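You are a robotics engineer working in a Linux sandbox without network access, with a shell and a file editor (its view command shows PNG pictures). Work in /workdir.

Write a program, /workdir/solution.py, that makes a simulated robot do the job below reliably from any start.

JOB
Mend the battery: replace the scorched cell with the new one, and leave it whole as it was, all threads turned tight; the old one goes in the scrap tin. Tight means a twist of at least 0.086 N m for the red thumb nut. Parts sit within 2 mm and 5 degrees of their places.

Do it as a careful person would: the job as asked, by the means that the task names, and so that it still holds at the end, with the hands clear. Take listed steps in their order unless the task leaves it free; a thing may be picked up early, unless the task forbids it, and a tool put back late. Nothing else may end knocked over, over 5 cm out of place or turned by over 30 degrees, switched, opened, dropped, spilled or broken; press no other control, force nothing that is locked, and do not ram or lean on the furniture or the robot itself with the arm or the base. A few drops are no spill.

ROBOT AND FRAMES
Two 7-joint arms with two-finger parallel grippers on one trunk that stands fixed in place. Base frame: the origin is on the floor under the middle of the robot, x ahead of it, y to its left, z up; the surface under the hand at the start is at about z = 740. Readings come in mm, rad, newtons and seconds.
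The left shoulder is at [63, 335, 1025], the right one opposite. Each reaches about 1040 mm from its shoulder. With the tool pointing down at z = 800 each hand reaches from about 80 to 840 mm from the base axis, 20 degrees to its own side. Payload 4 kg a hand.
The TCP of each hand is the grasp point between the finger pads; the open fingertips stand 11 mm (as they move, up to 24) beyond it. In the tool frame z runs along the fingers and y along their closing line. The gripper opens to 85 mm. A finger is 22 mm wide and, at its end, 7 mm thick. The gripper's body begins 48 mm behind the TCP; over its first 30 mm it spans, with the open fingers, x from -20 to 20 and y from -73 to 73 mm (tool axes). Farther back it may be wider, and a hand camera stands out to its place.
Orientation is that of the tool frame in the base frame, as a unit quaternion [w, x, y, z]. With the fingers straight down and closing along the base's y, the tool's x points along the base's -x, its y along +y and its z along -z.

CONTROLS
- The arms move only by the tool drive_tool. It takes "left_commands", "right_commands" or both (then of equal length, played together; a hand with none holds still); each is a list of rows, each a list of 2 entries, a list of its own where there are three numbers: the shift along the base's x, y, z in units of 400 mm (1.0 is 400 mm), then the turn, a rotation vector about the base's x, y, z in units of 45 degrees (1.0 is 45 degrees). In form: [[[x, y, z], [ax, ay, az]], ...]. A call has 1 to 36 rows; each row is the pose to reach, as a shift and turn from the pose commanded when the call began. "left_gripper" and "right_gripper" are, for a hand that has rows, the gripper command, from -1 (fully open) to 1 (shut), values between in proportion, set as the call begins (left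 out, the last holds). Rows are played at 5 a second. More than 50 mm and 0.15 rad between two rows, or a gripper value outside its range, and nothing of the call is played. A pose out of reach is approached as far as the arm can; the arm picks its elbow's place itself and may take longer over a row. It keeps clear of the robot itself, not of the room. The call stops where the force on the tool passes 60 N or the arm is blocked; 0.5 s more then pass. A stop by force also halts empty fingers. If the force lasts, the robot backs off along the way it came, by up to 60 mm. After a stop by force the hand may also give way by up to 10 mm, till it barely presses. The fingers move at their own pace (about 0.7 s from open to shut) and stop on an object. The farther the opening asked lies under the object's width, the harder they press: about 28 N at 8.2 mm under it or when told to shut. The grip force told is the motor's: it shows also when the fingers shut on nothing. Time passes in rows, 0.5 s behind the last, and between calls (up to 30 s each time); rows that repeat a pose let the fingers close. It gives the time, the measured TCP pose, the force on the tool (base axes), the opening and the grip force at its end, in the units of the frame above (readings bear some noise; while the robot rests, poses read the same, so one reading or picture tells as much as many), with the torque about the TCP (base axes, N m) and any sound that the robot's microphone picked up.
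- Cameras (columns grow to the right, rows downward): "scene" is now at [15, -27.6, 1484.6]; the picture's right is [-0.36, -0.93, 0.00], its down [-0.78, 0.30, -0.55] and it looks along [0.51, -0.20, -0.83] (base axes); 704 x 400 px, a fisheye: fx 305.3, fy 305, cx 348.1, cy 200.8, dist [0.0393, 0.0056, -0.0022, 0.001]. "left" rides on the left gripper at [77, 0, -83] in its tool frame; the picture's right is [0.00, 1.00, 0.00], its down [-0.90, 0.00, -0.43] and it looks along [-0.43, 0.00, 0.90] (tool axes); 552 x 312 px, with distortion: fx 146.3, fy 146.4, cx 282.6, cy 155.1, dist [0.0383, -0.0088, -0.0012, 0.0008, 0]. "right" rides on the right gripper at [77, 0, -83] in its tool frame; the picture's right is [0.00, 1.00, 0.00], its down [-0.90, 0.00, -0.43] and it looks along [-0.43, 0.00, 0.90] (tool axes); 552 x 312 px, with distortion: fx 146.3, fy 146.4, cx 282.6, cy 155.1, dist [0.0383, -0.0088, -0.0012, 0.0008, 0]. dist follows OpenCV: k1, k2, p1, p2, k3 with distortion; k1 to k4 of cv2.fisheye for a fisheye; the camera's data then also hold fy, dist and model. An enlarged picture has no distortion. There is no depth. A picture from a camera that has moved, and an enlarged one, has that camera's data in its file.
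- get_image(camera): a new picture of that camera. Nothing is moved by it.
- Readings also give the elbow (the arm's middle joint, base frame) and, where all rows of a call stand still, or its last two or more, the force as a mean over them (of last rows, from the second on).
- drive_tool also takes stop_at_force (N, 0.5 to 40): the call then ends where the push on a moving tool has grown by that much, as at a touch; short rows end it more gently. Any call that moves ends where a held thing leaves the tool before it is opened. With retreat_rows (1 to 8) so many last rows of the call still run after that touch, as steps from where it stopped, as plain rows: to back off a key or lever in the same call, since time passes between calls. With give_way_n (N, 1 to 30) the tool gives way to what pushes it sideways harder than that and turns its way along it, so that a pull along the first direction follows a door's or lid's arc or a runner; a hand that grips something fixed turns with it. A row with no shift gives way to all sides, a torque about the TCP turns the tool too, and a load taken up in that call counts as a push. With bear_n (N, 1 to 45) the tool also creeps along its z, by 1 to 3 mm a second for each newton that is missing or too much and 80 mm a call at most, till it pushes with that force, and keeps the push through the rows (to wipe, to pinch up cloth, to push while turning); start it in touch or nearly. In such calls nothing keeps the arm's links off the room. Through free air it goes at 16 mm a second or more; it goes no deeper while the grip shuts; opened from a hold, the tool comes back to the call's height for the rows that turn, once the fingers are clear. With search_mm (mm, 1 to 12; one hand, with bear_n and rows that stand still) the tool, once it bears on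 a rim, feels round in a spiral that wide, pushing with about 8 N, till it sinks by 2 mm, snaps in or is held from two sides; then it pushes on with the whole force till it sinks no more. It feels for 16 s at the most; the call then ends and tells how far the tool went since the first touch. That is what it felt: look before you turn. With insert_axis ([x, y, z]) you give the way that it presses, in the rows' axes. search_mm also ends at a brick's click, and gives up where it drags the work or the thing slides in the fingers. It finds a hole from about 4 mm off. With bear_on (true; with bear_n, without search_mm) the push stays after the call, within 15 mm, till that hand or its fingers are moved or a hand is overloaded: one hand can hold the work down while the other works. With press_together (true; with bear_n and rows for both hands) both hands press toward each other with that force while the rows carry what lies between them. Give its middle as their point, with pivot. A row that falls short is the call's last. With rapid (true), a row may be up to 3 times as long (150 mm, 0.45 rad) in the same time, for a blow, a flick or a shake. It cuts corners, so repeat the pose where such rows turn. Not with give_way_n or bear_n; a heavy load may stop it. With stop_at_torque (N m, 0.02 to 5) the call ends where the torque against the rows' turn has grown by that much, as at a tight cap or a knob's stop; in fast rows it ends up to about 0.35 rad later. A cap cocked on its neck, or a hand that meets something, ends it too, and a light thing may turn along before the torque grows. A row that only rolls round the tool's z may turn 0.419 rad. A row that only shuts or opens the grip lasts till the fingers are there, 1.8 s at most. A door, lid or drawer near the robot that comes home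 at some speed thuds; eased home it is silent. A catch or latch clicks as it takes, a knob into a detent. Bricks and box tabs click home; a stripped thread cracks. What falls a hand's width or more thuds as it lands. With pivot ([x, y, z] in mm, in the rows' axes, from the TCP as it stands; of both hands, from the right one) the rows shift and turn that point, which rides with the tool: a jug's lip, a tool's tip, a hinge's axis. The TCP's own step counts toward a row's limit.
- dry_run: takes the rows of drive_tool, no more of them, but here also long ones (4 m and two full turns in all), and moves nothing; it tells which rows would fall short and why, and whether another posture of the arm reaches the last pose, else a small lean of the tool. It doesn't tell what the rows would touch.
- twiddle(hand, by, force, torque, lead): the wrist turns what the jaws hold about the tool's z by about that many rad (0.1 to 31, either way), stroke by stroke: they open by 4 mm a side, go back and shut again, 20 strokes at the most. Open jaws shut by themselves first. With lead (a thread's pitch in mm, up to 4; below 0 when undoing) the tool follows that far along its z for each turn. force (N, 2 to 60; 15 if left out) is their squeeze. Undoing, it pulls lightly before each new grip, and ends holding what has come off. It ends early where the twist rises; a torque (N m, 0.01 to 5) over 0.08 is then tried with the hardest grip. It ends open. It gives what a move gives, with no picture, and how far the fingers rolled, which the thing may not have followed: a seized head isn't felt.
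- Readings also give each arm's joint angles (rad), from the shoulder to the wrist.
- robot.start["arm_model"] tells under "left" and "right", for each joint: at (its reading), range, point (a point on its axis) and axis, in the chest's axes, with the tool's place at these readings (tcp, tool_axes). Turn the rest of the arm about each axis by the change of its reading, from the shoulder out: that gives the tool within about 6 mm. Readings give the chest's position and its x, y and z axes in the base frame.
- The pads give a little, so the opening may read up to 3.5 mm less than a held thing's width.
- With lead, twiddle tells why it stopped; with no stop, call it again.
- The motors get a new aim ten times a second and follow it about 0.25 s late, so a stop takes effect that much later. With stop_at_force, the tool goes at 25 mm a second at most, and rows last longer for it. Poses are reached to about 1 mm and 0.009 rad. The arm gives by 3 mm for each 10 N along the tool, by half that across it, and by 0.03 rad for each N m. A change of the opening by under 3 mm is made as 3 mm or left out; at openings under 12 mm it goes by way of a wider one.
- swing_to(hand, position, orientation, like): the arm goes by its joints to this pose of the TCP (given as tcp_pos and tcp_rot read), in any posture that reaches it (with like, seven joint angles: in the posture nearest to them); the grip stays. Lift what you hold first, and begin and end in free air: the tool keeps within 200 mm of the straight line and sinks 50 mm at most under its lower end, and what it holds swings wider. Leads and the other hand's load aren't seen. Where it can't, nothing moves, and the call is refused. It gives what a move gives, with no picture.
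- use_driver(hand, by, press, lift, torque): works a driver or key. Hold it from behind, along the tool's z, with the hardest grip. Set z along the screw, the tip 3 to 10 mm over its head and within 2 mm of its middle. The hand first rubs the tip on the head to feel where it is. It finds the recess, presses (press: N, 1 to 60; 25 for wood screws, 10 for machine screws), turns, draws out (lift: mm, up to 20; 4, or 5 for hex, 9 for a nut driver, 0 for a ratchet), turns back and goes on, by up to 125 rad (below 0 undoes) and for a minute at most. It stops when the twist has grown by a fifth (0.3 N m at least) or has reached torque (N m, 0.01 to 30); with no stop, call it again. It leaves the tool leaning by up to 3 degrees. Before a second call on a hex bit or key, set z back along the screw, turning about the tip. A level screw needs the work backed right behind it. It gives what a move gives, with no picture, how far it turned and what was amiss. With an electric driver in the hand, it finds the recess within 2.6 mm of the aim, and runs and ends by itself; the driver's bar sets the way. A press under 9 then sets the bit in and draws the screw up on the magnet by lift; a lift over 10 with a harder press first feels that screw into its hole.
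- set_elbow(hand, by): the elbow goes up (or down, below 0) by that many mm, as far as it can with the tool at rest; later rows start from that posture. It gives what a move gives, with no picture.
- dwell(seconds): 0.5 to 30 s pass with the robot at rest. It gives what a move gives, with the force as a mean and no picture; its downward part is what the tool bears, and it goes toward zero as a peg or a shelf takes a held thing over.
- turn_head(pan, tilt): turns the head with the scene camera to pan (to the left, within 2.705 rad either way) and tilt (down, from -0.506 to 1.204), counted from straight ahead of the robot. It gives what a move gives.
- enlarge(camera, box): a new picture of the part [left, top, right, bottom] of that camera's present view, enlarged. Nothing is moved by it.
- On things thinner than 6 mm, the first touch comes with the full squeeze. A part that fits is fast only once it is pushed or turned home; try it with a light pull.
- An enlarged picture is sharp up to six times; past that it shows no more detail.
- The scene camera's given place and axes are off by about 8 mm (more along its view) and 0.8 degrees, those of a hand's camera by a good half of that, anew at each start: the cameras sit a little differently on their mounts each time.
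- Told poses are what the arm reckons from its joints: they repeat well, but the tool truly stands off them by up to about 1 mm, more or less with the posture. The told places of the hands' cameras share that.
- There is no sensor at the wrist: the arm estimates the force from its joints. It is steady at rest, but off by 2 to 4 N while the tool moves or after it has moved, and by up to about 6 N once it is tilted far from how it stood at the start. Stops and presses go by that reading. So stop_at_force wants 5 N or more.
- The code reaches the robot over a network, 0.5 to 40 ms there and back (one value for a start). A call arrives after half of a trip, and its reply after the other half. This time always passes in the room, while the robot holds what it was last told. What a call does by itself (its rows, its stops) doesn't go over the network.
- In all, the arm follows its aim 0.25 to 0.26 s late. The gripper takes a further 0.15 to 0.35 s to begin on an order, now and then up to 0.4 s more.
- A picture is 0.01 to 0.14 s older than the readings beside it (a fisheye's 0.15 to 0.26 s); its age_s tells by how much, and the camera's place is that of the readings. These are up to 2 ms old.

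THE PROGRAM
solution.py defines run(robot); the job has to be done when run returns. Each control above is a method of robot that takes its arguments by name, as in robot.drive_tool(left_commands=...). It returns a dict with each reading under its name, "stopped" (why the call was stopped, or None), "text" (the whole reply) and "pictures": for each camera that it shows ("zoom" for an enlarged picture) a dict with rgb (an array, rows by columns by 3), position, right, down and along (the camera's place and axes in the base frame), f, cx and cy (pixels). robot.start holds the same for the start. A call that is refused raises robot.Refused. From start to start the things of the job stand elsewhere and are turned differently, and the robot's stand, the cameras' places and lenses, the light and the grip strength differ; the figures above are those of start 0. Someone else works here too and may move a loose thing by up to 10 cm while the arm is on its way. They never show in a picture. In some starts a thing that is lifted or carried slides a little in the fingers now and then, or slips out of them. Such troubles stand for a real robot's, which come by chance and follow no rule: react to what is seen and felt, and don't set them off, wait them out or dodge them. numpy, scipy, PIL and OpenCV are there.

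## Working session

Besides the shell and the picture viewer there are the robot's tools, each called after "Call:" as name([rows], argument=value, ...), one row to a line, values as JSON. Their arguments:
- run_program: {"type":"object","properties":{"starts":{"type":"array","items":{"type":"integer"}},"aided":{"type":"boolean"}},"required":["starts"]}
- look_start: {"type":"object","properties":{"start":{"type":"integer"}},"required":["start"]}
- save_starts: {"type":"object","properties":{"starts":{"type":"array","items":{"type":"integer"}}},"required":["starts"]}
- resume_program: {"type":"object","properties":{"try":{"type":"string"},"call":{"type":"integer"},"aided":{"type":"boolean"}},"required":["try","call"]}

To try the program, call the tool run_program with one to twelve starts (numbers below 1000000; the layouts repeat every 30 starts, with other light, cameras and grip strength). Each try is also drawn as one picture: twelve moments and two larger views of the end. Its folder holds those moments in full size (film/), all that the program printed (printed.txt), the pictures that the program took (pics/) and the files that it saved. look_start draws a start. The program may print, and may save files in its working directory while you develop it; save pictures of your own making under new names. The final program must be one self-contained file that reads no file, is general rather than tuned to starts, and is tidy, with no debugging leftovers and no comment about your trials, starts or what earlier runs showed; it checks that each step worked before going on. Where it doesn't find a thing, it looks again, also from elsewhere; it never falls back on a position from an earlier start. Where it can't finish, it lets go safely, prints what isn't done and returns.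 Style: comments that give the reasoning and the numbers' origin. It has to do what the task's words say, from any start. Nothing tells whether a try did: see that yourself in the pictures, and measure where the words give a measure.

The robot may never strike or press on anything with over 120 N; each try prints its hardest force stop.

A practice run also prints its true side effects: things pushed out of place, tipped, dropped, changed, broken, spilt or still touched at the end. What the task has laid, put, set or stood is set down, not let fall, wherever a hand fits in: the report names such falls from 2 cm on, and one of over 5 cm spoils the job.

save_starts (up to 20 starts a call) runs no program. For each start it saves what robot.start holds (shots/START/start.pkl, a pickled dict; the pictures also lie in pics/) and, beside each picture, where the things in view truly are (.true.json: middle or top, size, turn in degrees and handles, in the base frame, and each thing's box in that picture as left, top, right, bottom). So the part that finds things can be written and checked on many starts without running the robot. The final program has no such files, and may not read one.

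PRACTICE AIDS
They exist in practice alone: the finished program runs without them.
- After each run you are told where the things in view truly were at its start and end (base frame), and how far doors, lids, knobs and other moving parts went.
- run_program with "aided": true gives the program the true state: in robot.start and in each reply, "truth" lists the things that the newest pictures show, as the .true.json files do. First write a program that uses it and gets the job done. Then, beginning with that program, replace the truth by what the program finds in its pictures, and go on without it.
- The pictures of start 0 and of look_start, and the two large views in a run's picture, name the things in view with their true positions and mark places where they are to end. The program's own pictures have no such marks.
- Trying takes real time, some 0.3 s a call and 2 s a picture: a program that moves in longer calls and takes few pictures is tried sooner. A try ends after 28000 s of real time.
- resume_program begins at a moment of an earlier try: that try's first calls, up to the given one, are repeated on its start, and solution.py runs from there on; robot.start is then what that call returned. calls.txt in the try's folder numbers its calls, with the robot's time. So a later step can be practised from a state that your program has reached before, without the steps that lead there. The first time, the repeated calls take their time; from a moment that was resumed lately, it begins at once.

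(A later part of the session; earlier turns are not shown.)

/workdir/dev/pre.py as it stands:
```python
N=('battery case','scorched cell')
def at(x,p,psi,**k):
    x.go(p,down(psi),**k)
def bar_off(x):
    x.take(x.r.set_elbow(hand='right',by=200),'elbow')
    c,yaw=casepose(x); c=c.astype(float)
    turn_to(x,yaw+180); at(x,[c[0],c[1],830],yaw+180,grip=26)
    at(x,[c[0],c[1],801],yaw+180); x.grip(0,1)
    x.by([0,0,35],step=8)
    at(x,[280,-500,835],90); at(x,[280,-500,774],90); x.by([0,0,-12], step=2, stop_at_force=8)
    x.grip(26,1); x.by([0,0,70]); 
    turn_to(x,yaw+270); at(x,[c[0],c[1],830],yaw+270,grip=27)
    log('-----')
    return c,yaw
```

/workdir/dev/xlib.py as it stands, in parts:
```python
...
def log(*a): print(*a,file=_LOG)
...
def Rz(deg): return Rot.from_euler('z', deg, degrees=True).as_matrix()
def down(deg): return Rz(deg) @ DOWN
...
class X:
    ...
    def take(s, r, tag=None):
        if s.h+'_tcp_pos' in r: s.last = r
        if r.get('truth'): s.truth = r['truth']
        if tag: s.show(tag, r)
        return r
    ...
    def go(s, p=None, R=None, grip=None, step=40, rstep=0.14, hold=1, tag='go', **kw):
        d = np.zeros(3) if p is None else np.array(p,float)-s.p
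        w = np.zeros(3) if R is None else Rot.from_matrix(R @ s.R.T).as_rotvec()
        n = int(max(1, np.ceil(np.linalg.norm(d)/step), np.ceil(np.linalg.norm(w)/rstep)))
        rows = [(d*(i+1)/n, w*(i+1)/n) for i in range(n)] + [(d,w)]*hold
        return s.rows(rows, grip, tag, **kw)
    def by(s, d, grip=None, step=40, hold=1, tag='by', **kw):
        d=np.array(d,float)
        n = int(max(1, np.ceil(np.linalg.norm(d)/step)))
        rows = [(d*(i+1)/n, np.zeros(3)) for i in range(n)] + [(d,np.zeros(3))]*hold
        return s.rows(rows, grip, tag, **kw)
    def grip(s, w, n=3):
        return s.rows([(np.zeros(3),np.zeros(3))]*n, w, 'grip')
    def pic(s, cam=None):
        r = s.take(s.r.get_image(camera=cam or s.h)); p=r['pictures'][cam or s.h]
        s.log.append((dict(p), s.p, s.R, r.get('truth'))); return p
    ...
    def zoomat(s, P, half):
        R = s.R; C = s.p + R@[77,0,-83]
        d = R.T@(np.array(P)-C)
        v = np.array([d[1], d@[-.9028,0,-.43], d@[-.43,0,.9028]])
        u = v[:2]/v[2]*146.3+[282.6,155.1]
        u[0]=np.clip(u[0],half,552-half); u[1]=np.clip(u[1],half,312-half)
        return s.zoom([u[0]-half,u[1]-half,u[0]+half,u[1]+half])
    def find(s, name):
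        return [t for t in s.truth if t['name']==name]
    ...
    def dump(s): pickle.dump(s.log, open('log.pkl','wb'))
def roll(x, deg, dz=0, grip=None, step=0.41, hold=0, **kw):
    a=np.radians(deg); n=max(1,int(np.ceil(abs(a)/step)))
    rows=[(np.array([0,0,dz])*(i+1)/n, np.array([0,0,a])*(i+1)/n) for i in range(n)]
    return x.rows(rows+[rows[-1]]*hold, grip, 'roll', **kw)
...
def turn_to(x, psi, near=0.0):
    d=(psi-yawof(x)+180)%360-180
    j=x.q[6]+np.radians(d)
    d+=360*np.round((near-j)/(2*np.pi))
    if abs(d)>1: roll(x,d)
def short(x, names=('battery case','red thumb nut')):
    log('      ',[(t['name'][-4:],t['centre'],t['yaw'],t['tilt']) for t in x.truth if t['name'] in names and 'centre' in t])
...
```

```bash
cd /workdir && cat > dev/m.py <<'E'
def T(x,name): return [t for t in x.find(name) if 'centre' in t]
def run(robot):
    x = X(robot); x.v=False
    x.take(robot.set_elbow(hand='right',by=200),'elbow')
    at(x,[470,-466,930],90); x.pic()
    c=np.array([415.8,-405.7,772]); yaw=-96
    a=Rz(yaw)@[1,0,0]; b=Rz(yaw)@[0,1,0]
    p=np.array(T(x,'battery case lid')[0]['centre'],float); psi=90
    at(x,[p[0],p[1],830],psi,grip=30); x.zoomat(p,110); at(x,[p[0],p[1],782],psi,step=10); x.grip(0,1); x.by([0,0,70]); x.zoomat(x.p-[0,0,28],130)
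    at(x,[c[0],c[1],850],yaw+180); x.zoomat(c,130); at(x,[c[0],c[1],832],yaw+180,step=5);  x.zoomat(c,130);short(x,('battery case lid','battery case'))
    x.by([0,0,-22],step=2,stop_at_force=8); x.zoomat(c,130); short(x,('battery case lid','battery case'))
    x.grip(30,1); x.by([0,0,30]); x.zoomat(c,130); short(x,('battery case lid','battery case'))
    p=np.array([330,-351.]); at(x,[p[0],p[1],845],90); x.pic(); 
    at(x,[p[0],p[1],800],90,grip=36); x.zoomat(np.r_[p,756],40); at(x,[p[0],p[1],776],90,step=8); x.grip(0,1); x.by([0,0,65]); x.zoomat(x.p-[0,0,19],30); short(x)
    s=c-62*a
    at(x,[s[0],s[1],841],90); turn_to(x,174); at(x,[s[0],s[1],841],174); x.zoomat(np.r_[s[:2],800],40); at(x,[s[0],s[1],825],174,step=5); x.zoomat(np.r_[s[:2],800],40); short(x)
    x.by([0,0,-12],step=1,stop_at_force=8); x.zoomat(np.r_[s[:2],800],40); short(x)
    x.take(robot.dwell(seconds=0.5),'dwell')
    for i in range(16):
        roll(x,-180,dz=-0.4,stop_at_torque=0.3); x.take(robot.dwell(seconds=0.5),'dwell')
        x.grip(30,1); roll(x,180); x.zoomat(np.r_[s[:2],800],40); short(x)
        c2=T(x,'red thumb nut'); n=min(c2,key=lambda t:np.linalg.norm(np.array(t['centre'][:2])-x.p[:2]))['centre']
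        if n[2]<=793: break
        x.go([n[0],n[1],n[2]+19.8],down(174)); x.grip(12,1)
    x.dump()
E
cat dev/xlib.py dev/pre.py dev/kin.py dev/m.py > solution.py
```

```text
(no output)
```

Call:
resume_program(try="011_start2", call=230, aided=true)

```text
start 2: the program ran to its end; ended at 568 s after 138 calls; force stops 2, the hardest at 70 N; side effects: none; picture: runs/013_start2/film.png
truly, at the start (base frame, mm): battery case middle [418.0, -406.0, 772.0], turned -102.0 degrees; battery case lid middle [418.0, -406.0, 797.0], turned -102.0 degrees; cell middle [573.0, -406.0, 759.0], turned -19.0 degrees; red thumb nut middle [431.0, -345.0, 793.0], turned -102.0 degrees; red thumb nut middle [405.0, -466.0, 793.0], turned -102.0 degrees; scrap tin top [411.0, -618.0, 754.0], turned -74.0 degrees; scrap tin middle [411.0, -618.0, 761.0], turned -74.0 degrees; green kit board middle [439.0, -479.0, 748.0], turned -91.0 degrees; label middle [475.0, -190.0, 816.0], turned -90.0 degrees; mailer right lid wing middle [550.0, -50.0, 741.0], turned to 0.0 degrees (shut 90.0, open 0.0); label feeder middle [536.0, -190.0, 777.0], turned -90.0 degrees; mailer right back ear middle [462.0, -60.0, 741.0], turned to 0.0 degrees (shut 90.0, open 0.0); mailer lid middle [549.0, 50.0, 741.0], turned to -0.0 degrees (shut 90.0, open 0.0); mailer back wall middle [463.0, 50.0, 741.0], turned to -0.0 degrees (shut 90.0, open 0.0); mailer tuck flap middle [632.0, 50.0, 741.0], turned to -0.0 degrees (shut 90.0, open 0.0); mailer leaflet middle [786.0, 50.0, 873.0], turned -90.0 degrees
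truly, at the end (base frame, mm): battery case middle [428.0, -374.0, 772.0], turned -114.0 degrees; white clamp bar middle [279.0, -499.0, 744.0], turned -90.0 degrees; battery case lid middle [428.0, -374.0, 797.0], turned -114.0 degrees; cell middle [443.0, -341.0, 765.0], turned -114.0 degrees; cell middle [572.0, -406.0, 759.0], turned -19.0 degrees; red thumb nut middle [453.0, -317.0, 793.0], turned -50.0 degrees; scorched cell middle [397.0, -623.0, 763.0], turned 16.0 degrees; scrap tin top [411.0, -618.0, 754.0], turned -74.0 degrees; label middle [475.0, -190.0, 816.0], turned -90.0 degrees; microcontroller middle [375.0, -212.0, 748.0], turned -4.0 degrees; label feeder middle [536.0, -190.0, 777.0], turned -90.0 degrees; green kit board middle [439.0, -479.0, 748.0], turned -91.0 degrees; mailer right inner wall middle [375.0, -139.0, 741.0], turned to 0.0 degrees (shut 90.0, open 0.0); mailer right wall top middle [375.0, -105.0, 741.0], turned to 0.0 degrees (shut 90.0, open 0.0); mailer right outer wall middle [375.0, -70.0, 741.0], turned to -0.0 degrees (shut 90.0, open 0.0); mailer right front ear middle [288.0, -60.0, 741.0], turned to -0.0 degrees (shut 90.0, open 0.0)
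truly, parts that move: mailer right lid wing turns from 90 (shut) to 0 (open) degrees: 0 at the start, 0 to 0 on the way, 0 at the end; mailer right back ear turns from 90 (shut) to 0 (open) degrees: 0 at the start, 0 to 0 on the way, 0 at the end; mailer lid turns from 90 (shut) to 0 (open) degrees: -0 at the start, -0 to -0 on the way, -0 at the end; mailer back wall turns from 90 (shut) to 0 (open) degrees: -0 at the start, -0 to -0 on the way, -0 at the end; mailer tuck flap turns from 90 (shut) to 0 (open) degrees: -0 at the start, -0 to -0 on the way, -0 at the end; mailer right inner wall turns from 90 (shut) to 0 (open) degrees: 0 at the start, 0 to 0 on the way, 0 at the end; mailer right wall top turns from 90 (shut) to 0 (open) degrees: 0 at the start, 0 to 0 on the way, 0 at the end; mailer right outer wall turns from 90 (shut) to 0 (open) degrees: -0 at the start, -0 to -0 on the way, -0 at the end
```

```bash
cd /workdir && cut -c1-290 runs/013_start2/log.txt | grep -v '^\[grip\|^\[dwell' | head -90
```

```text
[elbow] t=382.3 p=[422.3, -347.1, 850.0] yaw=84.4 z=[-0.07  0.25] F=[0.5, 0.6, 2.5] T=[-0.13, 0.08, 0.02] w=60.0 gf=0.1 j7=-1.372  ['right hand out of reach, approached as far as the arm can: row 1']
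[go] t=383.8 p=[470.4, -465.8, 930.4] yaw=89.8 z=[0.32 0.16] F=[-0.4, -0.4, -1.2] T=[0.01, 0.07, -0.03] w=60.0 gf=0.0 j7=-1.065  
[go] t=385.3 p=[529.0, -539.1, 829.4] yaw=89.8 z=[-0.16 -0.16] F=[-0.7, -0.6, 0.5] T=[0.1, -0.12, -0.25] w=30.0 gf=0.0 j7=-0.918  
[go] t=387.0 p=[530.1, -538.6, 782.5] yaw=89.8 z=[-0.08 -0.24] F=[0.2, -0.1, 1.6] T=[-0.07, 0.09, -0.11] w=30.0 gf=0.1 j7=-0.895  
[by] t=389.4 p=[530.9, -538.6, 853.0] yaw=90.4 z=[-0.16 -0.  ] F=[0.9, -0.4, 0.2] T=[-0.26, 0.1, 0.07] w=14.0 gf=27.9 j7=-0.922  
[go] t=391.1 p=[415.2, -405.8, 849.4] yaw=83.8 z=[-0.16  0.01] F=[-0.8, -0.8, -1.3] T=[0.05, -0.14, 0.02] w=14.0 gf=27.6 j7=-1.194  
[go] t=392.6 p=[415.3, -405.4, 832.0] yaw=83.8 z=[0.41 0.06] F=[-0.3, -1.5, 1.8] T=[0.2, 0.04, 0.13] w=14.0 gf=28.1 j7=-1.162  
       [('case', [416.0, -406.0, 772.0], -96.0, 0), (' lid', [416.0, -406.0, 813.0], -96.0, 1)]
[by] t=394.8 p=[417.0, -405.8, 822.7] yaw=83.7 z=[0.27 0.39] F=[1.9, -0.3, 2.3] T=[-0.13, 0.24, -0.01] w=14.0 gf=28.0 j7=-1.143 stopped in row 8 (right hand): the force on the tool changed by as much as was asked; the  
       [('case', [416.0, -406.0, 772.0], -96.0, 0), (' lid', [417.0, -406.0, 804.0], -96.0, 3)]
[by] t=396.9 p=[416.0, -405.7, 852.8] yaw=84.2 z=[ 0.16 -0.01] F=[0.5, -0.5, 2.6] T=[-0.06, 0.06, 0.01] w=30.0 gf=0.1 j7=-1.189  
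       [('case', [416.0, -406.0, 772.0], -96.0, 0), (' lid', [416.0, -405.0, 797.0], -96.0, 0)]
[go] t=398.3 p=[329.5, -351.4, 844.7] yaw=89.6 z=[0.08 0.24] F=[0.0, -0.2, 0.8] T=[-0.22, -0.03, 0.08] w=30.0 gf=0.1 j7=-1.243  
[go] t=400.1 p=[331.5, -349.7, 800.4] yaw=90.1 z=[-0.24 -0.24] F=[-2.6, -1.7, 2.4] T=[0.19, -0.27, 0.13] w=36.0 gf=0.0 j7=-1.138  
[go] t=401.6 p=[329.8, -351.3, 775.7] yaw=90.2 z=[0.24 0.08] F=[0.4, -0.1, 0.9] T=[-0.18, 0.02, 0.07] w=36.0 gf=0.1 j7=-1.068  
[by] t=404.2 p=[330.1, -351.8, 840.4] yaw=90.2 z=[0.24 0.08] F=[-0.9, -2.6, 1.8] T=[0.42, -0.02, -0.01] w=21.6 gf=26.8 j7=-1.21  
       [('case', [416.0, -406.0, 772.0], -96.0, 0), (' nut', [330.0, -351.0, 822.0], -109.0, 1), (' nut', [330.0, -392.0, 756.0], -20.0, 0)]
[go] t=406.3 p=[421.7, -343.5, 841.5] yaw=90.1 z=[0.16 0.  ] F=[-0.8, 0.3, 1.9] T=[-0.04, -0.14, 0.03] w=21.6 gf=27.9 j7=-1.251  
[roll] t=408.4 p=[429.2, -346.9, 846.0] yaw=172.5 z=[-0.05  1.04] F=[11.4, -6.6, 7.0] T=[0.48, 0.56, -0.61] w=21.6 gf=27.8 j7=-0.632  
[go] t=409.2 p=[424.9, -344.8, 842.9] yaw=173.7 z=[0.16 0.8 ] F=[14.2, -9.3, 11.9] T=[0.9, 0.68, -0.81] w=21.6 gf=28.3 j7=-0.635  
[go] t=410.8 p=[423.4, -344.2, 827.1] yaw=173.7 z=[-0.08  0.58] F=[14.7, -9.6, 16.4] T=[1.11, 0.81, -0.74] w=21.6 gf=28.6 j7=-0.67  
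       [('case', [416.0, -406.0, 772.0], -96.0, 0), (' nut', [423.0, -343.0, 809.0], -26.0, 2), (' nut', [330.0, -392.0, 756.0], -20.0, 0)]
[by] t=413.9 p=[423.2, -343.1, 816.3] yaw=173.9 z=[0.14 0.45] F=[13.9, -10.1, 20.2] T=[1.5, 0.88, -0.79] w=21.2 gf=27.6 j7=-0.696  
       [('case', [416.0, -404.0, 772.0], -96.0, 0), (' nut', [423.0, -343.0, 798.0], -23.0, 0), (' nut', [330.0, -392.0, 756.0], -20.0, 0)]
[roll] t=417.8 p=[417.4, -342.5, 812.7] yaw=74.4 z=[-0.58  1.14] F=[-1.0, -1.2, 2.0] T=[0.19, -0.13, 0.0] w=21.2 gf=27.3 j7=-1.827 stopped in row 5 (right hand): the torque grew by the amount asked; the commanded pose is  
[roll] t=423.2 p=[429.2, -347.0, 814.9] yaw=-110.5 z=[-3.59  1.55] F=[29.0, -11.6, 0.7] T=[0.94, 2.84, -2.69] w=30.0 gf=0.0 j7=0.361  
       [('case', [418.0, -407.0, 772.0], -97.0, 0), (' nut', [426.0, -346.0, 798.0], -98.0, 0), (' nut', [330.0, -392.0, 756.0], -20.0, 0)]
[go] t=425.9 p=[414.6, -341.2, 816.3] yaw=178.7 z=[-1.43 -4.79] F=[0.1, 0.5, 1.0] T=[-0.12, -0.09, -0.01] w=30.4 gf=0.0 j7=-0.848  
[roll] t=428.1 p=[411.9, -341.8, 815.2] yaw=151.8 z=[-3.03 -1.72] F=[-0.8, -2.2, 1.4] T=[0.29, -0.05, -0.13] w=22.0 gf=23.3 j7=-1.002 stopped in row 3 (right hand): the torque grew by the amount asked; the commanded pose is  
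[roll] t=432.9 p=[436.8, -353.8, 814.8] yaw=-80.3 z=[-4.44  2.55] F=[2.2, -2.3, 1.1] T=[0.17, 0.33, -0.17] w=30.4 gf=0.1 j7=0.951 stopped in row 7 (left hand): the force on the tool passed its limit at 67 N (the readings ['stops so far: 1, the hardest at 67 N']
       [('case', [420.0, -405.0, 772.0], -101.0, 0), (' nut', [432.0, -344.0, 798.0], -49.0, 0), (' nut', [330.0, -392.0, 756.0], -20.0, 0)]
[go] t=437.1 p=[413.7, -346.3, 814.7] yaw=178.6 z=[ 1.13 -1.04] F=[-31.5, -9.7, 2.2] T=[0.65, -2.15, 1.96] w=30.4 gf=0.1 j7=-0.642  ['stops so far: 1, the hardest at 67 N']
[roll] t=439.6 p=[406.4, -338.5, 815.9] yaw=165.5 z=[ 2.2  -0.86] F=[-2.8, 0.2, 2.1] T=[-0.23, -0.17, 0.14] w=12.4 gf=0.2 j7=-0.738 stopped in row 2 (right hand): the torque grew by the amount asked; the commanded pose is  ['stops so far: 1, the hardest at 67 N']
[roll] t=444.6 p=[425.7, -342.5, 816.5] yaw=-67.6 z=[-10.8    3.17] F=[0.7, 1.5, 1.2] T=[-0.26, 0.1, -0.01] w=30.4 gf=0.1 j7=1.136 stopped in row 7 (left hand): the force on the tool passed its limit at 70 N (the readings ['stops so far: 2, the hardest at 70 N']
       [('case', [436.0, -376.0, 772.0], -111.0, 0), (' nut', [458.0, -318.0, 798.0], -77.0, 0), (' nut', [330.0, -392.0, 756.0], -20.0, 0)]
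[go] t=448.3 p=[458.6, -319.2, 817.6] yaw=176.5 z=[-2.63 -3.58] F=[1.2, 1.6, 0.7] T=[-0.35, 0.13, -0.08] w=30.4 gf=0.0 j7=-0.724  ['stops so far: 2, the hardest at 70 N']
[roll] t=452.3 p=[458.7, -319.5, 817.7] yaw=-3.7 z=[2.4  3.36] F=[-2.2, -2.7, 4.0] T=[-0.41, 0.02, -0.09] w=21.6 gf=22.9 j7=-2.365  ['stops so far: 2, the hardest at 70 N']
[roll] t=457.1 p=[458.5, -318.7, 817.2] yaw=176.6 z=[-2.74 -3.58] F=[0.1, 0.7, 0.8] T=[-0.26, 0.07, -0.02] w=29.6 gf=0.1 j7=-0.442  ['stops so far: 2, the hardest at 70 N']
       [('case', [433.0, -375.0, 772.0], -111.0, 0), (' nut', [455.0, -318.0, 798.0], 130.0, 0), (' nut', [330.0, -392.0, 756.0], -20.0, 0)]
[go] t=458.0 p=[454.7, -318.4, 818.2] yaw=173.7 z=[ 0.34 -0.13] F=[-1.1, 1.2, 0.8] T=[-0.37, -0.28, 0.06] w=29.6 gf=0.1 j7=-0.429  ['stops so far: 2, the hardest at 70 N']
[roll] t=461.9 p=[454.5, -317.9, 818.3] yaw=-6.2 z=[-0.11  0.12] F=[-2.0, -0.4, 3.9] T=[0.0, -0.09, -0.03] w=21.2 gf=24.2 j7=-2.351  ['stops so far: 2, the hardest at 70 N']
[roll] t=467.4 p=[454.5, -318.1, 817.3] yaw=173.9 z=[ 0.23 -0.01] F=[0.8, 0.8, 0.6] T=[-0.04, 0.22, 0.18] w=30.4 gf=0.1 j7=-1.012  ['stops so far: 2, the hardest at 70 N']
       [('case', [433.0, -376.0, 772.0], -111.0, 0), (' nut', [455.0, -318.0, 797.0], -50.0, 0), (' nut', [330.0, -392.0, 756.0], -20.0, 0)]
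[go] t=468.3 p=[455.2, -317.3, 816.7] yaw=173.9 z=[ 0.23 -0.01] F=[-0.5, 0.1, 2.6] T=[0.01, -0.14, 0.12] w=30.4 gf=0.0 j7=-1.016  ['stops so far: 2, the hardest at 70 N']
[roll] t=472.7 p=[455.3, -318.1, 816.6] yaw=-6.0 z=[0. 0.] F=[-0.6, 2.3, 0.3] T=[-0.3, -0.24, 0.03] w=21.2 gf=25.0 j7=-2.347  ['stops so far: 2, the hardest at 70 N']
[roll] t=478.4 p=[455.8, -318.5, 816.8] yaw=174.2 z=[-0.1   0.23] F=[-2.2, -0.5, 0.8] T=[0.25, -0.32, -0.06] w=30.4 gf=0.1 j7=-1.002  ['stops so far: 2, the hardest at 70 N']
       [('case', [433.0, -376.0, 772.0], -112.0, 0), (' nut', [456.0, -318.0, 797.0], 130.0, 0), (' nut', [330.0, -392.0, 756.0], -20.0, 0)]
[go] t=479.4 p=[456.1, -317.8, 816.5] yaw=174.0 z=[ 0.22 -0.13] F=[-0.6, 0.2, 0.0] T=[-0.12, -0.11, 0.01] w=30.4 gf=0.1 j7=-1.014  ['stops so far: 2, the hardest at 70 N']
[roll] t=483.0 p=[456.2, -317.4, 816.5] yaw=-6.2 z=[0.24 0.22] F=[-0.1, -0.8, 2.9] T=[0.16, -0.2, -0.03] w=21.2 gf=24.8 j7=-2.344  ['stops so far: 2, the hardest at 70 N']
[roll] t=487.8 p=[455.9, -317.5, 816.6] yaw=174.0 z=[ 0.45 -0.25] F=[-0.9, -0.4, 0.8] T=[-0.12, -0.08, 0.02] w=30.4 gf=0.1 j7=-0.728  ['stops so far: 2, the hardest at 70 N']
       [('case', [432.0, -374.0, 772.0], -113.0, 0), (' nut', [457.0, -317.0, 797.0], -50.0, 0), (' nut', [330.0, -392.0, 756.0], -20.0, 0)]
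[go] t=488.7 p=[456.5, -317.1, 816.4] yaw=173.9 z=[0.01 0.11] F=[0.8, -0.6, 1.2] T=[0.01, 0.06, 0.04] w=30.4 gf=0.0 j7=-0.717  ['stops so far: 2, the hardest at 70 N']
[roll] t=492.6 p=[456.9, -317.1, 816.6] yaw=-6.5 z=[0.46 0.09] F=[-1.2, -0.4, 3.6] T=[-0.11, -0.06, 0.05] w=21.2 gf=24.9 j7=-2.339  ['stops so far: 2, the hardest at 70 N']
[roll] t=497.4 p=[457.2, -317.7, 816.1] yaw=173.7 z=[-0.34  0.02] F=[0.0, -0.9, 0.8] T=[-0.06, -0.05, -0.13] w=30.4 gf=0.0 j7=-0.991  ['stops so far: 2, the hardest at 70 N']
       [('case', [432.0, -373.0, 772.0], -114.0, 0), (' nut', [457.0, -317.0, 796.0], 130.0, 0), (' nut', [330.0, -392.0, 756.0], -20.0, 0)]
[go] t=498.3 p=[456.6, -316.6, 816.3] yaw=173.7 z=[-0.34  0.02] F=[1.0, -0.6, -0.7] T=[-0.02, 0.15, -0.07] w=30.4 gf=0.0 j7=-0.995  ['stops so far: 2, the hardest at 70 N']
[roll] t=502.1 p=[456.9, -315.8, 816.1] yaw=-6.0 z=[0. 0.] F=[-2.2, -0.6, 4.7] T=[0.1, -0.1, 0.07] w=21.2 gf=25.5 j7=-2.342  ['stops so far: 2, the hardest at 70 N']
[roll] t=507.0 p=[457.5, -316.6, 815.4] yaw=174.3 z=[ 0.11 -0.12] F=[-1.2, -1.8, 0.7] T=[0.03, -0.32, 0.05] w=30.4 gf=0.1 j7=-0.998  ['stops so far: 2, the hardest at 70 N']
       [('case', [432.0, -372.0, 772.0], -113.0, 0), (' nut', [457.0, -316.0, 796.0], -50.0, 0), (' nut', [330.0, -392.0, 756.0], -20.0, 0)]
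[go] t=507.9 p=[456.1, -315.7, 815.2] yaw=174.2 z=[-0.01 -0.11] F=[0.0, -1.5, 1.1] T=[0.13, -0.06, -0.03] w=30.4 gf=0.1 j7=-1.002  ['stops so far: 2, the hardest at 70 N']
[roll] t=511.6 p=[456.2, -315.5, 816.0] yaw=-6.1 z=[ 0.34 -0.02] F=[-1.6, -1.1, 3.1] T=[0.05, 0.04, 0.1] w=21.2 gf=25.1 j7=-2.339  ['stops so far: 2, the hardest at 70 N']
[roll] t=516.4 p=[456.5, -315.8, 815.7] yaw=173.9 z=[0.13 0.34] F=[0.0, 1.3, 2.2] T=[-0.23, 0.05, -0.06] w=30.4 gf=0.0 j7=-1.0  ['stops so far: 2, the hardest at 70 N']
       [('case', [432.0, -372.0, 772.0], -113.0, 0), (' nut', [456.0, -315.0, 795.0], 130.0, 0), (' nut', [330.0, -392.0, 756.0], -20.0, 0)]
[go] t=517.3 p=[455.5, -314.4, 814.4] yaw=173.8 z=[-0.35 -0.1 ] F=[0.7, -1.2, 0.3] T=[-0.11, -0.03, 0.04] w=30.4 gf=0.1 j7=-1.007  ['stops so far: 2, the hardest at 70 N']
[roll] t=521.2 p=[456.6, -315.6, 815.0] yaw=-6.1 z=[0.37 0.44] F=[-1.8, -4.6, 1.2] T=[0.16, -0.04, 0.45] w=21.2 gf=24.7 j7=-2.33  ['stops so far: 2, the hardest at 70 N']
[roll] t=526.0 p=[455.9, -315.6, 814.3] yaw=174.2 z=[-0.35 -0.1 ] F=[-1.0, -1.4, 0.2] T=[0.02, -0.17, -0.13] w=30.4 gf=0.0 j7=-0.628  ['stops so far: 2, the hardest at 70 N']
       [('case', [432.0, -372.0, 772.0], -113.0, 0), (' nut', [456.0, -315.0, 795.0], -50.0, 0), (' nut', [330.0, -392.0, 756.0], -20.0, 0)]
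[go] t=526.9 p=[455.6, -314.0, 814.6] yaw=173.8 z=[ 0.22 -0.13] F=[-2.1, 0.0, 2.6] T=[-0.09, -0.25, 0.04] w=30.4 gf=0.0 j7=-0.641  ['stops so far: 2, the hardest at 70 N']
[roll] t=530.7 p=[456.0, -316.0, 814.7] yaw=-6.1 z=[-0.1   0.35] F=[-3.4, -3.9, 2.2] T=[-0.02, -0.35, 0.3] w=21.2 gf=25.1 j7=-2.32  ['stops so far: 2, the hardest at 70 N']
[roll] t=536.3 p=[456.6, -313.9, 813.8] yaw=173.8 z=[ 0.22 -0.24] F=[0.9, 0.1, 1.8] T=[-0.2, 0.26, 0.14] w=30.4 gf=0.0 j7=-0.707  ['stops so far: 2, the hardest at 70 N']
       [('case', [431.0, -372.0, 772.0], -113.0, 0), (' nut', [455.0, -315.0, 795.0], 130.0, 0), (' nut', [330.0, -392.0, 756.0], -20.0, 0)]
[go] t=537.2 p=[454.1, -315.0, 815.0] yaw=173.7 z=[-0.22  0.13] F=[1.5, -0.6, 2.9] T=[0.04, 0.28, 0.04] w=30.4 gf=0.1 j7=-0.695  ['stops so far: 2, the hardest at 70 N']
[roll] t=541.4 p=[454.3, -316.3, 815.0] yaw=-6.1 z=[0.13 0.22] F=[-3.2, -5.8, 1.2] T=[0.32, -0.31, 0.3] w=21.2 gf=25.2 j7=-2.367  ['stops so far: 2, the hardest at 70 N']
[roll] t=547.0 p=[454.3, -315.9, 814.5] yaw=174.2 z=[-0.12 -0.11] F=[-0.4, 0.7, 0.5] T=[-0.18, -0.08, -0.02] w=30.4 gf=0.0 j7=-0.801  ['stops so far: 2, the hardest at 70 N']
       [('case', [429.0, -373.0, 772.0], -113.0, 0), (' nut', [453.0, -316.0, 794.0], -50.0, 0), (' nut', [330.0, -392.0, 756.0], -20.0, 0)]
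[go] t=547.9 p=[452.6, -315.6, 813.8] yaw=173.9 z=[0.24 0.22] F=[1.8, 1.3, 2.0] T=[-0.17, 0.25, -0.01] w=30.4 gf=0.0 j7=-0.805  ['stops so far: 2, the hardest at 70 N']
[roll] t=551.8 p=[452.9, -317.2, 814.3] yaw=-6.1 z=[0.13 0.22] F=[-0.3, -4.7, 1.9] T=[0.26, 0.13, 0.35] w=21.2 gf=25.2 j7=-2.347  ['stops so far: 2, the hardest at 70 N']
[roll] t=557.5 p=[452.5, -315.8, 813.4] yaw=174.0 z=[0.02 0.34] F=[0.5, -0.2, 1.6] T=[-0.08, -0.01, 0.02] w=30.4 gf=0.1 j7=-0.789  ['stops so far: 2, the hardest at 70 N']
       [('case', [428.0, -374.0, 772.0], -113.0, 0), (' nut', [452.0, -317.0, 794.0], 130.0, 0), (' nut', [330.0, -392.0, 756.0], -20.0, 0)]
[go] t=558.5 p=[452.3, -316.9, 813.6] yaw=173.8 z=[-0.01 -0.11] F=[-1.3, -0.1, -0.1] T=[-0.05, -0.27, 0.05] w=30.4 gf=0.1 j7=-0.792  ['stops so far: 2, the hardest at 70 N']
[roll] t=563.0 p=[452.9, -317.6, 814.3] yaw=-6.4 z=[0.03 0.46] F=[-2.6, -1.2, -0.6] T=[0.04, -0.25, -0.15] w=21.2 gf=24.8 j7=-2.402 stopped in row 8 (right hand): the torque grew by the amount asked; the commanded pose is  ['stops so far: 2, the hardest at 70 N']
[roll] t=567.9 p=[452.9, -318.2, 815.0] yaw=174.2 z=[ 0.07 -0.81] F=[1.2, 1.1, 0.1] T=[-0.27, 0.09, 0.03] w=30.4 gf=0.0 j7=-0.653  ['stops so far: 2, the hardest at 70 N']
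       [('case', [428.0, -374.0, 772.0], -114.0, 0), (' nut', [453.0, -317.0, 793.0], -50.0, 0), (' nut', [330.0, -392.0, 756.0], -20.0, 0)]
```

```bash
cd /workdir && cat > dev/m.py <<'E'
def T(x,name): return [t for t in x.find(name) if 'centre' in t]
def nutat(x):
    c2=T(x,'red thumb nut'); return min(c2,key=lambda t:np.linalg.norm(np.array(t['centre'][:2])-x.p[:2]))['centre']
def start_nut(x,p,s):
    at(x,[p[0],p[1],845],90); 
    at(x,[p[0],p[1],800],90,grip=36); at(x,[p[0],p[1],776],90,step=8); x.grip(0,1); x.by([0,0,65])
    at(x,[s[0],s[1],841],90); turn_to(x,174); at(x,[s[0],s[1],841],174); at(x,[s[0],s[1],825],174,step=5); x.zoomat(np.r_[s[:2],800],40); short(x)
    x.by([0,0,-12],step=1,stop_at_force=8); x.pic(); short(x)
def strokes(x,n):
    for i in range(n):
        roll(x,-180,dz=-0.4); x.grip(30,1); roll(x,180); x.pic(); short(x)
        n=nutat(x)
        x.go([n[0],n[1],n[2]+19.8],down(174),tag=None); x.grip(12,1)
def run(robot):
    x = X(robot); x.v=False
    L=X(robot,'left'); L.last=x.last; L.by([0,200,100]); x.last=L.last
    x.take(robot.set_elbow(hand='right',by=200),'elbow')
    at(x,[470,-466,930],90); x.pic()
    c=np.array([415.8,-405.7,772]); yaw=-96
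    a=Rz(yaw)@[1,0,0]; b=Rz(yaw)@[0,1,0]
    p=np.array(T(x,'battery case lid')[0]['centre'],float); psi=90
    at(x,[p[0],p[1],830],psi,grip=30); at(x,[p[0],p[1],782],psi,step=10); x.grip(0,1); x.by([0,0,70])
    at(x,[c[0],c[1],850],yaw+180); at(x,[c[0],c[1],832],yaw+180,step=5)
    x.by([0,0,-22],step=2,stop_at_force=12); x.pic(); short(x,('battery case lid','battery case'))
    x.grip(30,1); x.by([0,0,30])
    start_nut(x,[330,-351.],c-62*a)
    strokes(x,10)
    log('---- fine')
    for k in range(4):
        y0=T(x,'battery case')[0]['yaw']; done=False
        for i in range(12):
            roll(x,-15,step=0.1,hold=2); x.pic(); short(x)
            if abs(T(x,'battery case')[0]['yaw']-y0)>=6: done=True; break
        x.grip(30,1)
        if done: break
        roll(x,180); x.pic(); n=nutat(x); x.go([n[0],n[1],n[2]+19.8],down(174),tag=None); x.grip(12,1)
    x.by([0,0,40]); turn_to(x,90); x.pic()
    t=T(x,'battery case')[0]; c=np.array(t['centre'],float); a=Rz(t['yaw'])@[1,0,0]
    log('---- second')
    start_nut(x,[330,-392.],c+62*a)
    strokes(x,10)
    for k in range(3):
        r=x.take(robot.twiddle(hand='right',by=3.1,lead=0.8,torque=0.12),'twiddle'); log(r['text'][-600:]); x.pic(); short(x)
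        turn_to(x,174); x.pic(); n=nutat(x); x.go([n[0],n[1],n[2]+19.8],down(174))
    x.dump()
E
cat dev/xlib.py dev/pre.py dev/kin.py dev/m.py > solution.py
```

```text
(no output)
```

Call:
resume_program(try="011_start2", call=230, aided=true)

```text
start 2: the program crashed; ended at 632 s after 203 calls; force stops 4, the hardest at 93 N; side effects: pack case nut on the floor; pack case is still touched; pack lid is still touched; picture: runs/014_start2/film.png
truly, at the start (base frame, mm): battery case middle [418.0, -406.0, 772.0], turned -102.0 degrees; battery case lid middle [418.0, -406.0, 797.0], turned -102.0 degrees; cell middle [573.0, -406.0, 759.0], turned -19.0 degrees; red thumb nut middle [431.0, -345.0, 793.0], turned -102.0 degrees; red thumb nut middle [405.0, -466.0, 793.0], turned -102.0 degrees; scrap tin top [411.0, -618.0, 754.0], turned -74.0 degrees; scrap tin middle [411.0, -618.0, 761.0], turned -74.0 degrees; green kit board middle [439.0, -479.0, 748.0], turned -91.0 degrees; label middle [475.0, -190.0, 816.0], turned -90.0 degrees; mailer right lid wing middle [550.0, -50.0, 741.0], turned to 0.0 degrees (shut 90.0, open 0.0); label feeder middle [536.0, -190.0, 777.0], turned -90.0 degrees; mailer right back ear middle [462.0, -60.0, 741.0], turned to 0.0 degrees (shut 90.0, open 0.0); mailer lid middle [549.0, 50.0, 741.0], turned to -0.0 degrees (shut 90.0, open 0.0); mailer back wall middle [463.0, 50.0, 741.0], turned to -0.0 degrees (shut 90.0, open 0.0); mailer tuck flap middle [632.0, 50.0, 741.0], turned to -0.0 degrees (shut 90.0, open 0.0); mailer leaflet middle [786.0, 50.0, 873.0], turned -90.0 degrees
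truly, at the end (base frame, mm): battery case middle [236.0, -492.0, 764.0], turned 5.0 degrees; white clamp bar middle [281.0, -514.0, 744.0], turned -91.0 degrees; battery case lid middle [232.0, -491.0, 789.0], turned 5.0 degrees; cell middle [201.0, -495.0, 753.0], turned 5.0 degrees; cell middle [572.0, -406.0, 759.0], turned -19.0 degrees; red thumb nut middle [856.0, 810.0, 11.0], turned -76.0 degrees; scorched cell middle [397.0, -623.0, 763.0], turned 16.0 degrees; green kit board middle [439.0, -479.0, 748.0], turned -91.0 degrees; label middle [475.0, -190.0, 816.0], turned -90.0 degrees; scrap tin middle [411.0, -619.0, 761.0], turned -74.0 degrees; mailer right wall top middle [375.0, -105.0, 741.0], turned to 0.0 degrees (shut 90.0, open 0.0); mailer right outer wall middle [375.0, -70.0, 741.0], turned to -0.0 degrees (shut 90.0, open 0.0); mailer right inner wall middle [375.0, -139.0, 741.0], turned to 0.0 degrees (shut 90.0, open 0.0); mailer right back ear middle [462.0, -60.0, 741.0], turned to 0.0 degrees (shut 90.0, open 0.0); label feeder middle [536.0, -190.0, 777.0], turned -90.0 degrees; microcontroller middle [375.0, -212.0, 748.0], turned -4.0 degrees
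truly, parts that move: mailer right lid wing turns from 90 (shut) to 0 (open) degrees: 0 at the start, 0 to 0 on the way, 0 at the end; mailer right back ear turns from 90 (shut) to 0 (open) degrees: 0 at the start, 0 to 0 on the way, 0 at the end; mailer lid turns from 90 (shut) to 0 (open) degrees: -0 at the start, -0 to -0 on the way, -0 at the end; mailer back wall turns from 90 (shut) to 0 (open) degrees: -0 at the start, -0 to -0 on the way, -0 at the end; mailer tuck flap turns from 90 (shut) to 0 (open) degrees: -0 at the start, -0 to -0 on the way, -0 at the end; mailer right inner wall turns from 90 (shut) to 0 (open) degrees: 0 at the start, 0 to 0 on the way, 0 at the end; mailer right wall top turns from 90 (shut) to 0 (open) degrees: 0 at the start, 0 to 0 on the way, 0 at the end; mailer right outer wall turns from 90 (shut) to 0 (open) degrees: -0 at the start, -0 to -0 on the way, -0 at the end
Traceback (most recent call last):
  File "solution.py", line 165, in run
    strokes(x,10)
    ~~~~~~~^^^^^^
  File "solution.py", line 137, in strokes
    x.go([n[0],n[1],n[2]+19.8],down(174),tag=None); x.grip(12,1)
    ~~~~^^^^^^^^^^^^^^^^^^^^^^^^^^^^^^^^^^^^^^^^^^
  File "solution.py", line 47, in go
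    return s.rows(rows, grip, tag, **kw)
           ~~~~~~^^^^^^^^^^^^^^^^^^^^^^^
  File "solution.py", line 41, in rows
    return s.take(s.r.drive_tool(**a, **kw), tag)
                  ~~~~~~~~~~~~~~^^^^^^^^^^^
Refused: the rows must be a list of 1 to 36 entries
```

```bash
cd /workdir && cut -c1-250 runs/014_start2/log.txt | grep -v '^\[dwell' | sed -n 1,40p; echo ...; grep -n -- '----' runs/014_start2/log.txt
```

```text
[by] t=381.5 p=[412.5, -102.8, 987.0] yaw=99.1 z=[  7.41 -46.3 ] F=[0.0, -2.5, -1.7] T=[-0.13, 0.1, -0.04] w=76.4 gf=0.0 q=[0.339, 0.424, -0.248, 2.056, 1.517, -0.585, -0.846] el=[224.2, 278.2, 1409.2]  ["left joints allow a turn about the tool's z o
[elbow] t=384.2 p=[422.3, -347.2, 850.1] yaw=84.4 z=[0.01 0.16] F=[-0.1, -0.2, -0.7] T=[-0.14, -0.03, 0.18] w=60.0 gf=0.0 j7=-1.374  ['right hand out of reach, approached as far as the arm can: row 1']
[go] t=385.7 p=[470.0, -465.8, 930.0] yaw=90.1 z=[-0.16  0.32] F=[-0.6, 0.6, 2.3] T=[-0.18, 0.07, -0.07] w=60.0 gf=0.0 j7=-1.065  
[go] t=387.2 p=[529.8, -538.9, 829.7] yaw=90.1 z=[0.16 0.  ] F=[0.7, 0.0, -0.6] T=[-0.15, 0.03, 0.06] w=30.0 gf=0.0 j7=-0.915  
[go] t=388.9 p=[530.0, -539.0, 782.4] yaw=90.0 z=[ 0.24 -0.08] F=[0.0, -0.9, 3.7] T=[0.19, -0.05, 0.19] w=30.0 gf=0.1 j7=-0.89  
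[grip] t=390.2 p=[529.9, -538.8, 782.6] yaw=89.5 z=[ 0.08 -0.08] F=[0.6, -0.1, 2.8] T=[-0.11, 0.09, 0.08] w=14.0 gf=27.5 j7=-0.899  
[by] t=391.3 p=[529.9, -538.6, 852.5] yaw=89.5 z=[ 0.24 -0.08] F=[-0.2, -0.1, -1.9] T=[-0.18, 0.17, -0.12] w=14.0 gf=27.5 j7=-0.932  
[go] t=393.0 p=[415.4, -406.0, 849.4] yaw=84.5 z=[-0.24  0.09] F=[-0.9, -0.4, 0.3] T=[0.14, -0.16, 0.07] w=14.0 gf=27.4 j7=-1.183  
[go] t=394.5 p=[416.5, -405.2, 832.3] yaw=83.8 z=[ 0.07 -0.25] F=[-0.6, 2.0, 2.2] T=[-0.29, -0.1, -0.01] w=14.0 gf=28.0 j7=-1.175  
[by] t=397.5 p=[416.5, -405.3, 815.9] yaw=84.0 z=[ 0.08 -0.09] F=[-0.4, 1.2, 1.4] T=[-0.2, 0.13, 0.13] w=14.0 gf=28.4 j7=-1.147 stopped in row 12 (right hand): the force on the tool changed by as much as was asked; the 
       [('case', [416.0, -406.0, 772.0], -96.0, 0), (' lid', [417.0, -405.0, 797.0], -96.0, 0)]
[grip] t=398.8 p=[416.6, -405.3, 815.9] yaw=84.0 z=[ 0.07 -0.25] F=[0.1, 1.2, 1.0] T=[-0.25, 0.13, 0.1] w=30.0 gf=0.1 j7=-1.147  
[by] t=399.7 p=[416.4, -405.1, 846.1] yaw=84.0 z=[ 0.15 -0.17] F=[0.3, 0.2, -1.0] T=[-0.13, -0.08, 0.17] w=30.0 gf=0.1 j7=-1.189  
[go] t=401.0 p=[330.2, -350.8, 844.4] yaw=89.8 z=[ 0.16 -0.  ] F=[0.5, 1.5, 0.4] T=[-0.25, 0.08, 0.01] w=30.0 gf=0.0 j7=-1.248  
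[go] t=402.1 p=[329.3, -351.5, 800.3] yaw=89.9 z=[-0.24 -0.08] F=[0.4, -1.1, 1.6] T=[0.09, 0.07, 0.07] w=36.0 gf=0.0 j7=-1.129  
[go] t=403.6 p=[330.7, -350.8, 776.2] yaw=90.4 z=[-0.    0.16] F=[0.7, -0.1, -0.3] T=[-0.13, 0.04, -0.02] w=36.0 gf=0.1 j7=-1.065  
[grip] t=405.1 p=[330.8, -350.8, 776.2] yaw=90.4 z=[0.08 0.24] F=[0.7, -0.2, -0.3] T=[-0.12, 0.04, -0.02] w=21.6 gf=28.1 j7=-1.065  
[by] t=406.2 p=[330.8, -351.5, 841.0] yaw=90.4 z=[0.08 0.24] F=[0.6, -1.0, -0.4] T=[0.01, -0.05, -0.09] w=21.2 gf=28.3 j7=-1.206  
[go] t=407.5 p=[422.0, -343.1, 841.3] yaw=89.8 z=[-0.08 -0.08] F=[-1.3, 0.2, 1.6] T=[-0.2, -0.24, -0.04] w=21.2 gf=27.8 j7=-1.257  
[roll] t=409.1 p=[422.1, -344.2, 841.5] yaw=174.0 z=[ 0.22 -0.13] F=[0.2, -1.4, 2.2] T=[0.07, 0.03, -0.01] w=21.2 gf=27.9 j7=-0.656  
[go] t=410.0 p=[422.8, -343.3, 840.4] yaw=173.8 z=[ 0.23 -0.01] F=[0.8, 0.4, 1.2] T=[-0.18, 0.1, -0.14] w=21.2 gf=27.9 j7=-0.661  
[go] t=411.5 p=[421.8, -343.9, 825.1] yaw=174.3 z=[-0.21  0.35] F=[-0.4, 0.3, 1.3] T=[-0.03, -0.09, 0.02] w=21.2 gf=27.8 j7=-0.674  
       [('case', [416.0, -406.0, 772.0], -96.0, 0), (' nut', [422.0, -343.0, 807.0], -23.0, 0), (' nut', [330.0, -392.0, 756.0], -20.0, 0)]
[by] t=414.6 p=[421.7, -343.9, 815.9] yaw=174.2 z=[-0.46 -0.09] F=[-1.1, -0.5, 2.2] T=[-0.08, -0.23, 0.03] w=21.2 gf=27.5 j7=-0.695 stopped in row 13 (right hand): the force on the tool changed by as much as was asked; the 
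       [('case', [415.0, -405.0, 772.0], -96.0, 0), (' nut', [422.0, -343.0, 798.0], -23.0, 0), (' nut', [330.0, -392.0, 756.0], -20.0, 0)]
[roll] t=417.4 p=[422.8, -343.2, 815.7] yaw=-5.5 z=[0.46 0.09] F=[0.0, 0.5, 2.1] T=[0.04, -0.16, -0.12] w=21.2 gf=28.2 j7=-2.269  
[grip] t=418.5 p=[421.9, -344.2, 815.9] yaw=-5.6 z=[ 0.46 -0.02] F=[-1.6, -1.1, 0.8] T=[0.01, -0.17, -0.18] w=30.4 gf=0.1 j7=-2.269  
[roll] t=421.2 p=[422.6, -344.2, 815.3] yaw=174.5 z=[-0.34  0.02] F=[1.3, -1.0, 2.1] T=[-0.02, 0.16, 0.01] w=30.4 gf=0.0 j7=-0.574  
       [('case', [416.0, -404.0, 772.0], -97.0, 0), (' nut', [423.0, -343.0, 798.0], 158.0, 0), (' nut', [330.0, -392.0, 756.0], -20.0, 0)]
[grip] t=423.4 p=[422.2, -342.9, 818.2] yaw=173.7 z=[-0.34  0.02] F=[0.6, -3.3, 0.3] T=[0.12, 0.13, -0.07] w=21.2 gf=22.7 j7=-0.578  
[roll] t=426.1 p=[422.2, -342.4, 818.1] yaw=-6.5 z=[0.24 0.22] F=[-2.2, 2.1, 5.2] T=[-0.35, -0.23, -0.02] w=21.2 gf=23.5 j7=-2.224  
[grip] t=427.3 p=[422.0, -342.8, 817.1] yaw=-6.5 z=[0.24 0.22] F=[-0.3, -0.4, 0.5] T=[-0.1, -0.1, 0.09] w=30.8 gf=0.0 j7=-2.224  
[roll] t=429.9 p=[422.4, -343.2, 818.1] yaw=173.9 z=[-0.01 -0.23] F=[0.0, -0.7, 0.5] T=[0.05, -0.17, 0.02] w=30.8 gf=0.1 j7=-0.665  
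       [('case', [415.0, -404.0, 772.0], -96.0, 0), (' nut', [422.0, -342.0, 797.0], -22.0, 0), (' nut', [330.0, -392.0, 756.0], -20.0, 0)]
[grip] t=432.0 p=[421.1, -342.0, 816.5] yaw=173.5 z=[0.12 0.11] F=[-2.8, -3.1, 2.5] T=[0.02, -0.5, 0.05] w=21.2 gf=24.5 j7=-0.67  
[roll] t=434.7 p=[421.6, -341.5, 816.3] yaw=-6.4 z=[ 0.34 -0.13] F=[0.4, 0.5, 4.0] T=[-0.03, 0.19, 0.03] w=21.2 gf=24.4 j7=-2.351  
[grip] t=435.8 p=[421.7, -341.4, 816.2] yaw=-6.4 z=[ 0.34 -0.13] F=[0.7, -0.2, 2.6] T=[-0.04, 0.18, 0.02] w=30.4 gf=0.1 j7=-2.353  
[roll] t=438.6 p=[422.8, -341.0, 816.2] yaw=174.0 z=[-0.1   0.23] F=[1.5, -1.6, 3.4] T=[0.14, 0.31, 0.08] w=30.4 gf=0.1 j7=-0.782  
       [('case', [415.0, -403.0, 772.0], -96.0, 0), (' nut', [422.0, -341.0, 797.0], 159.0, 0), (' nut', [330.0, -392.0, 756.0], -20.0, 0)]
[grip] t=440.6 p=[420.9, -341.6, 816.2] yaw=173.6 z=[-0.1   0.24] F=[-0.1, -2.6, 1.5] T=[0.34, -0.03, 0.05] w=21.2 gf=25.1 j7=-0.785  
...
76:---- fine
142:---- second
```

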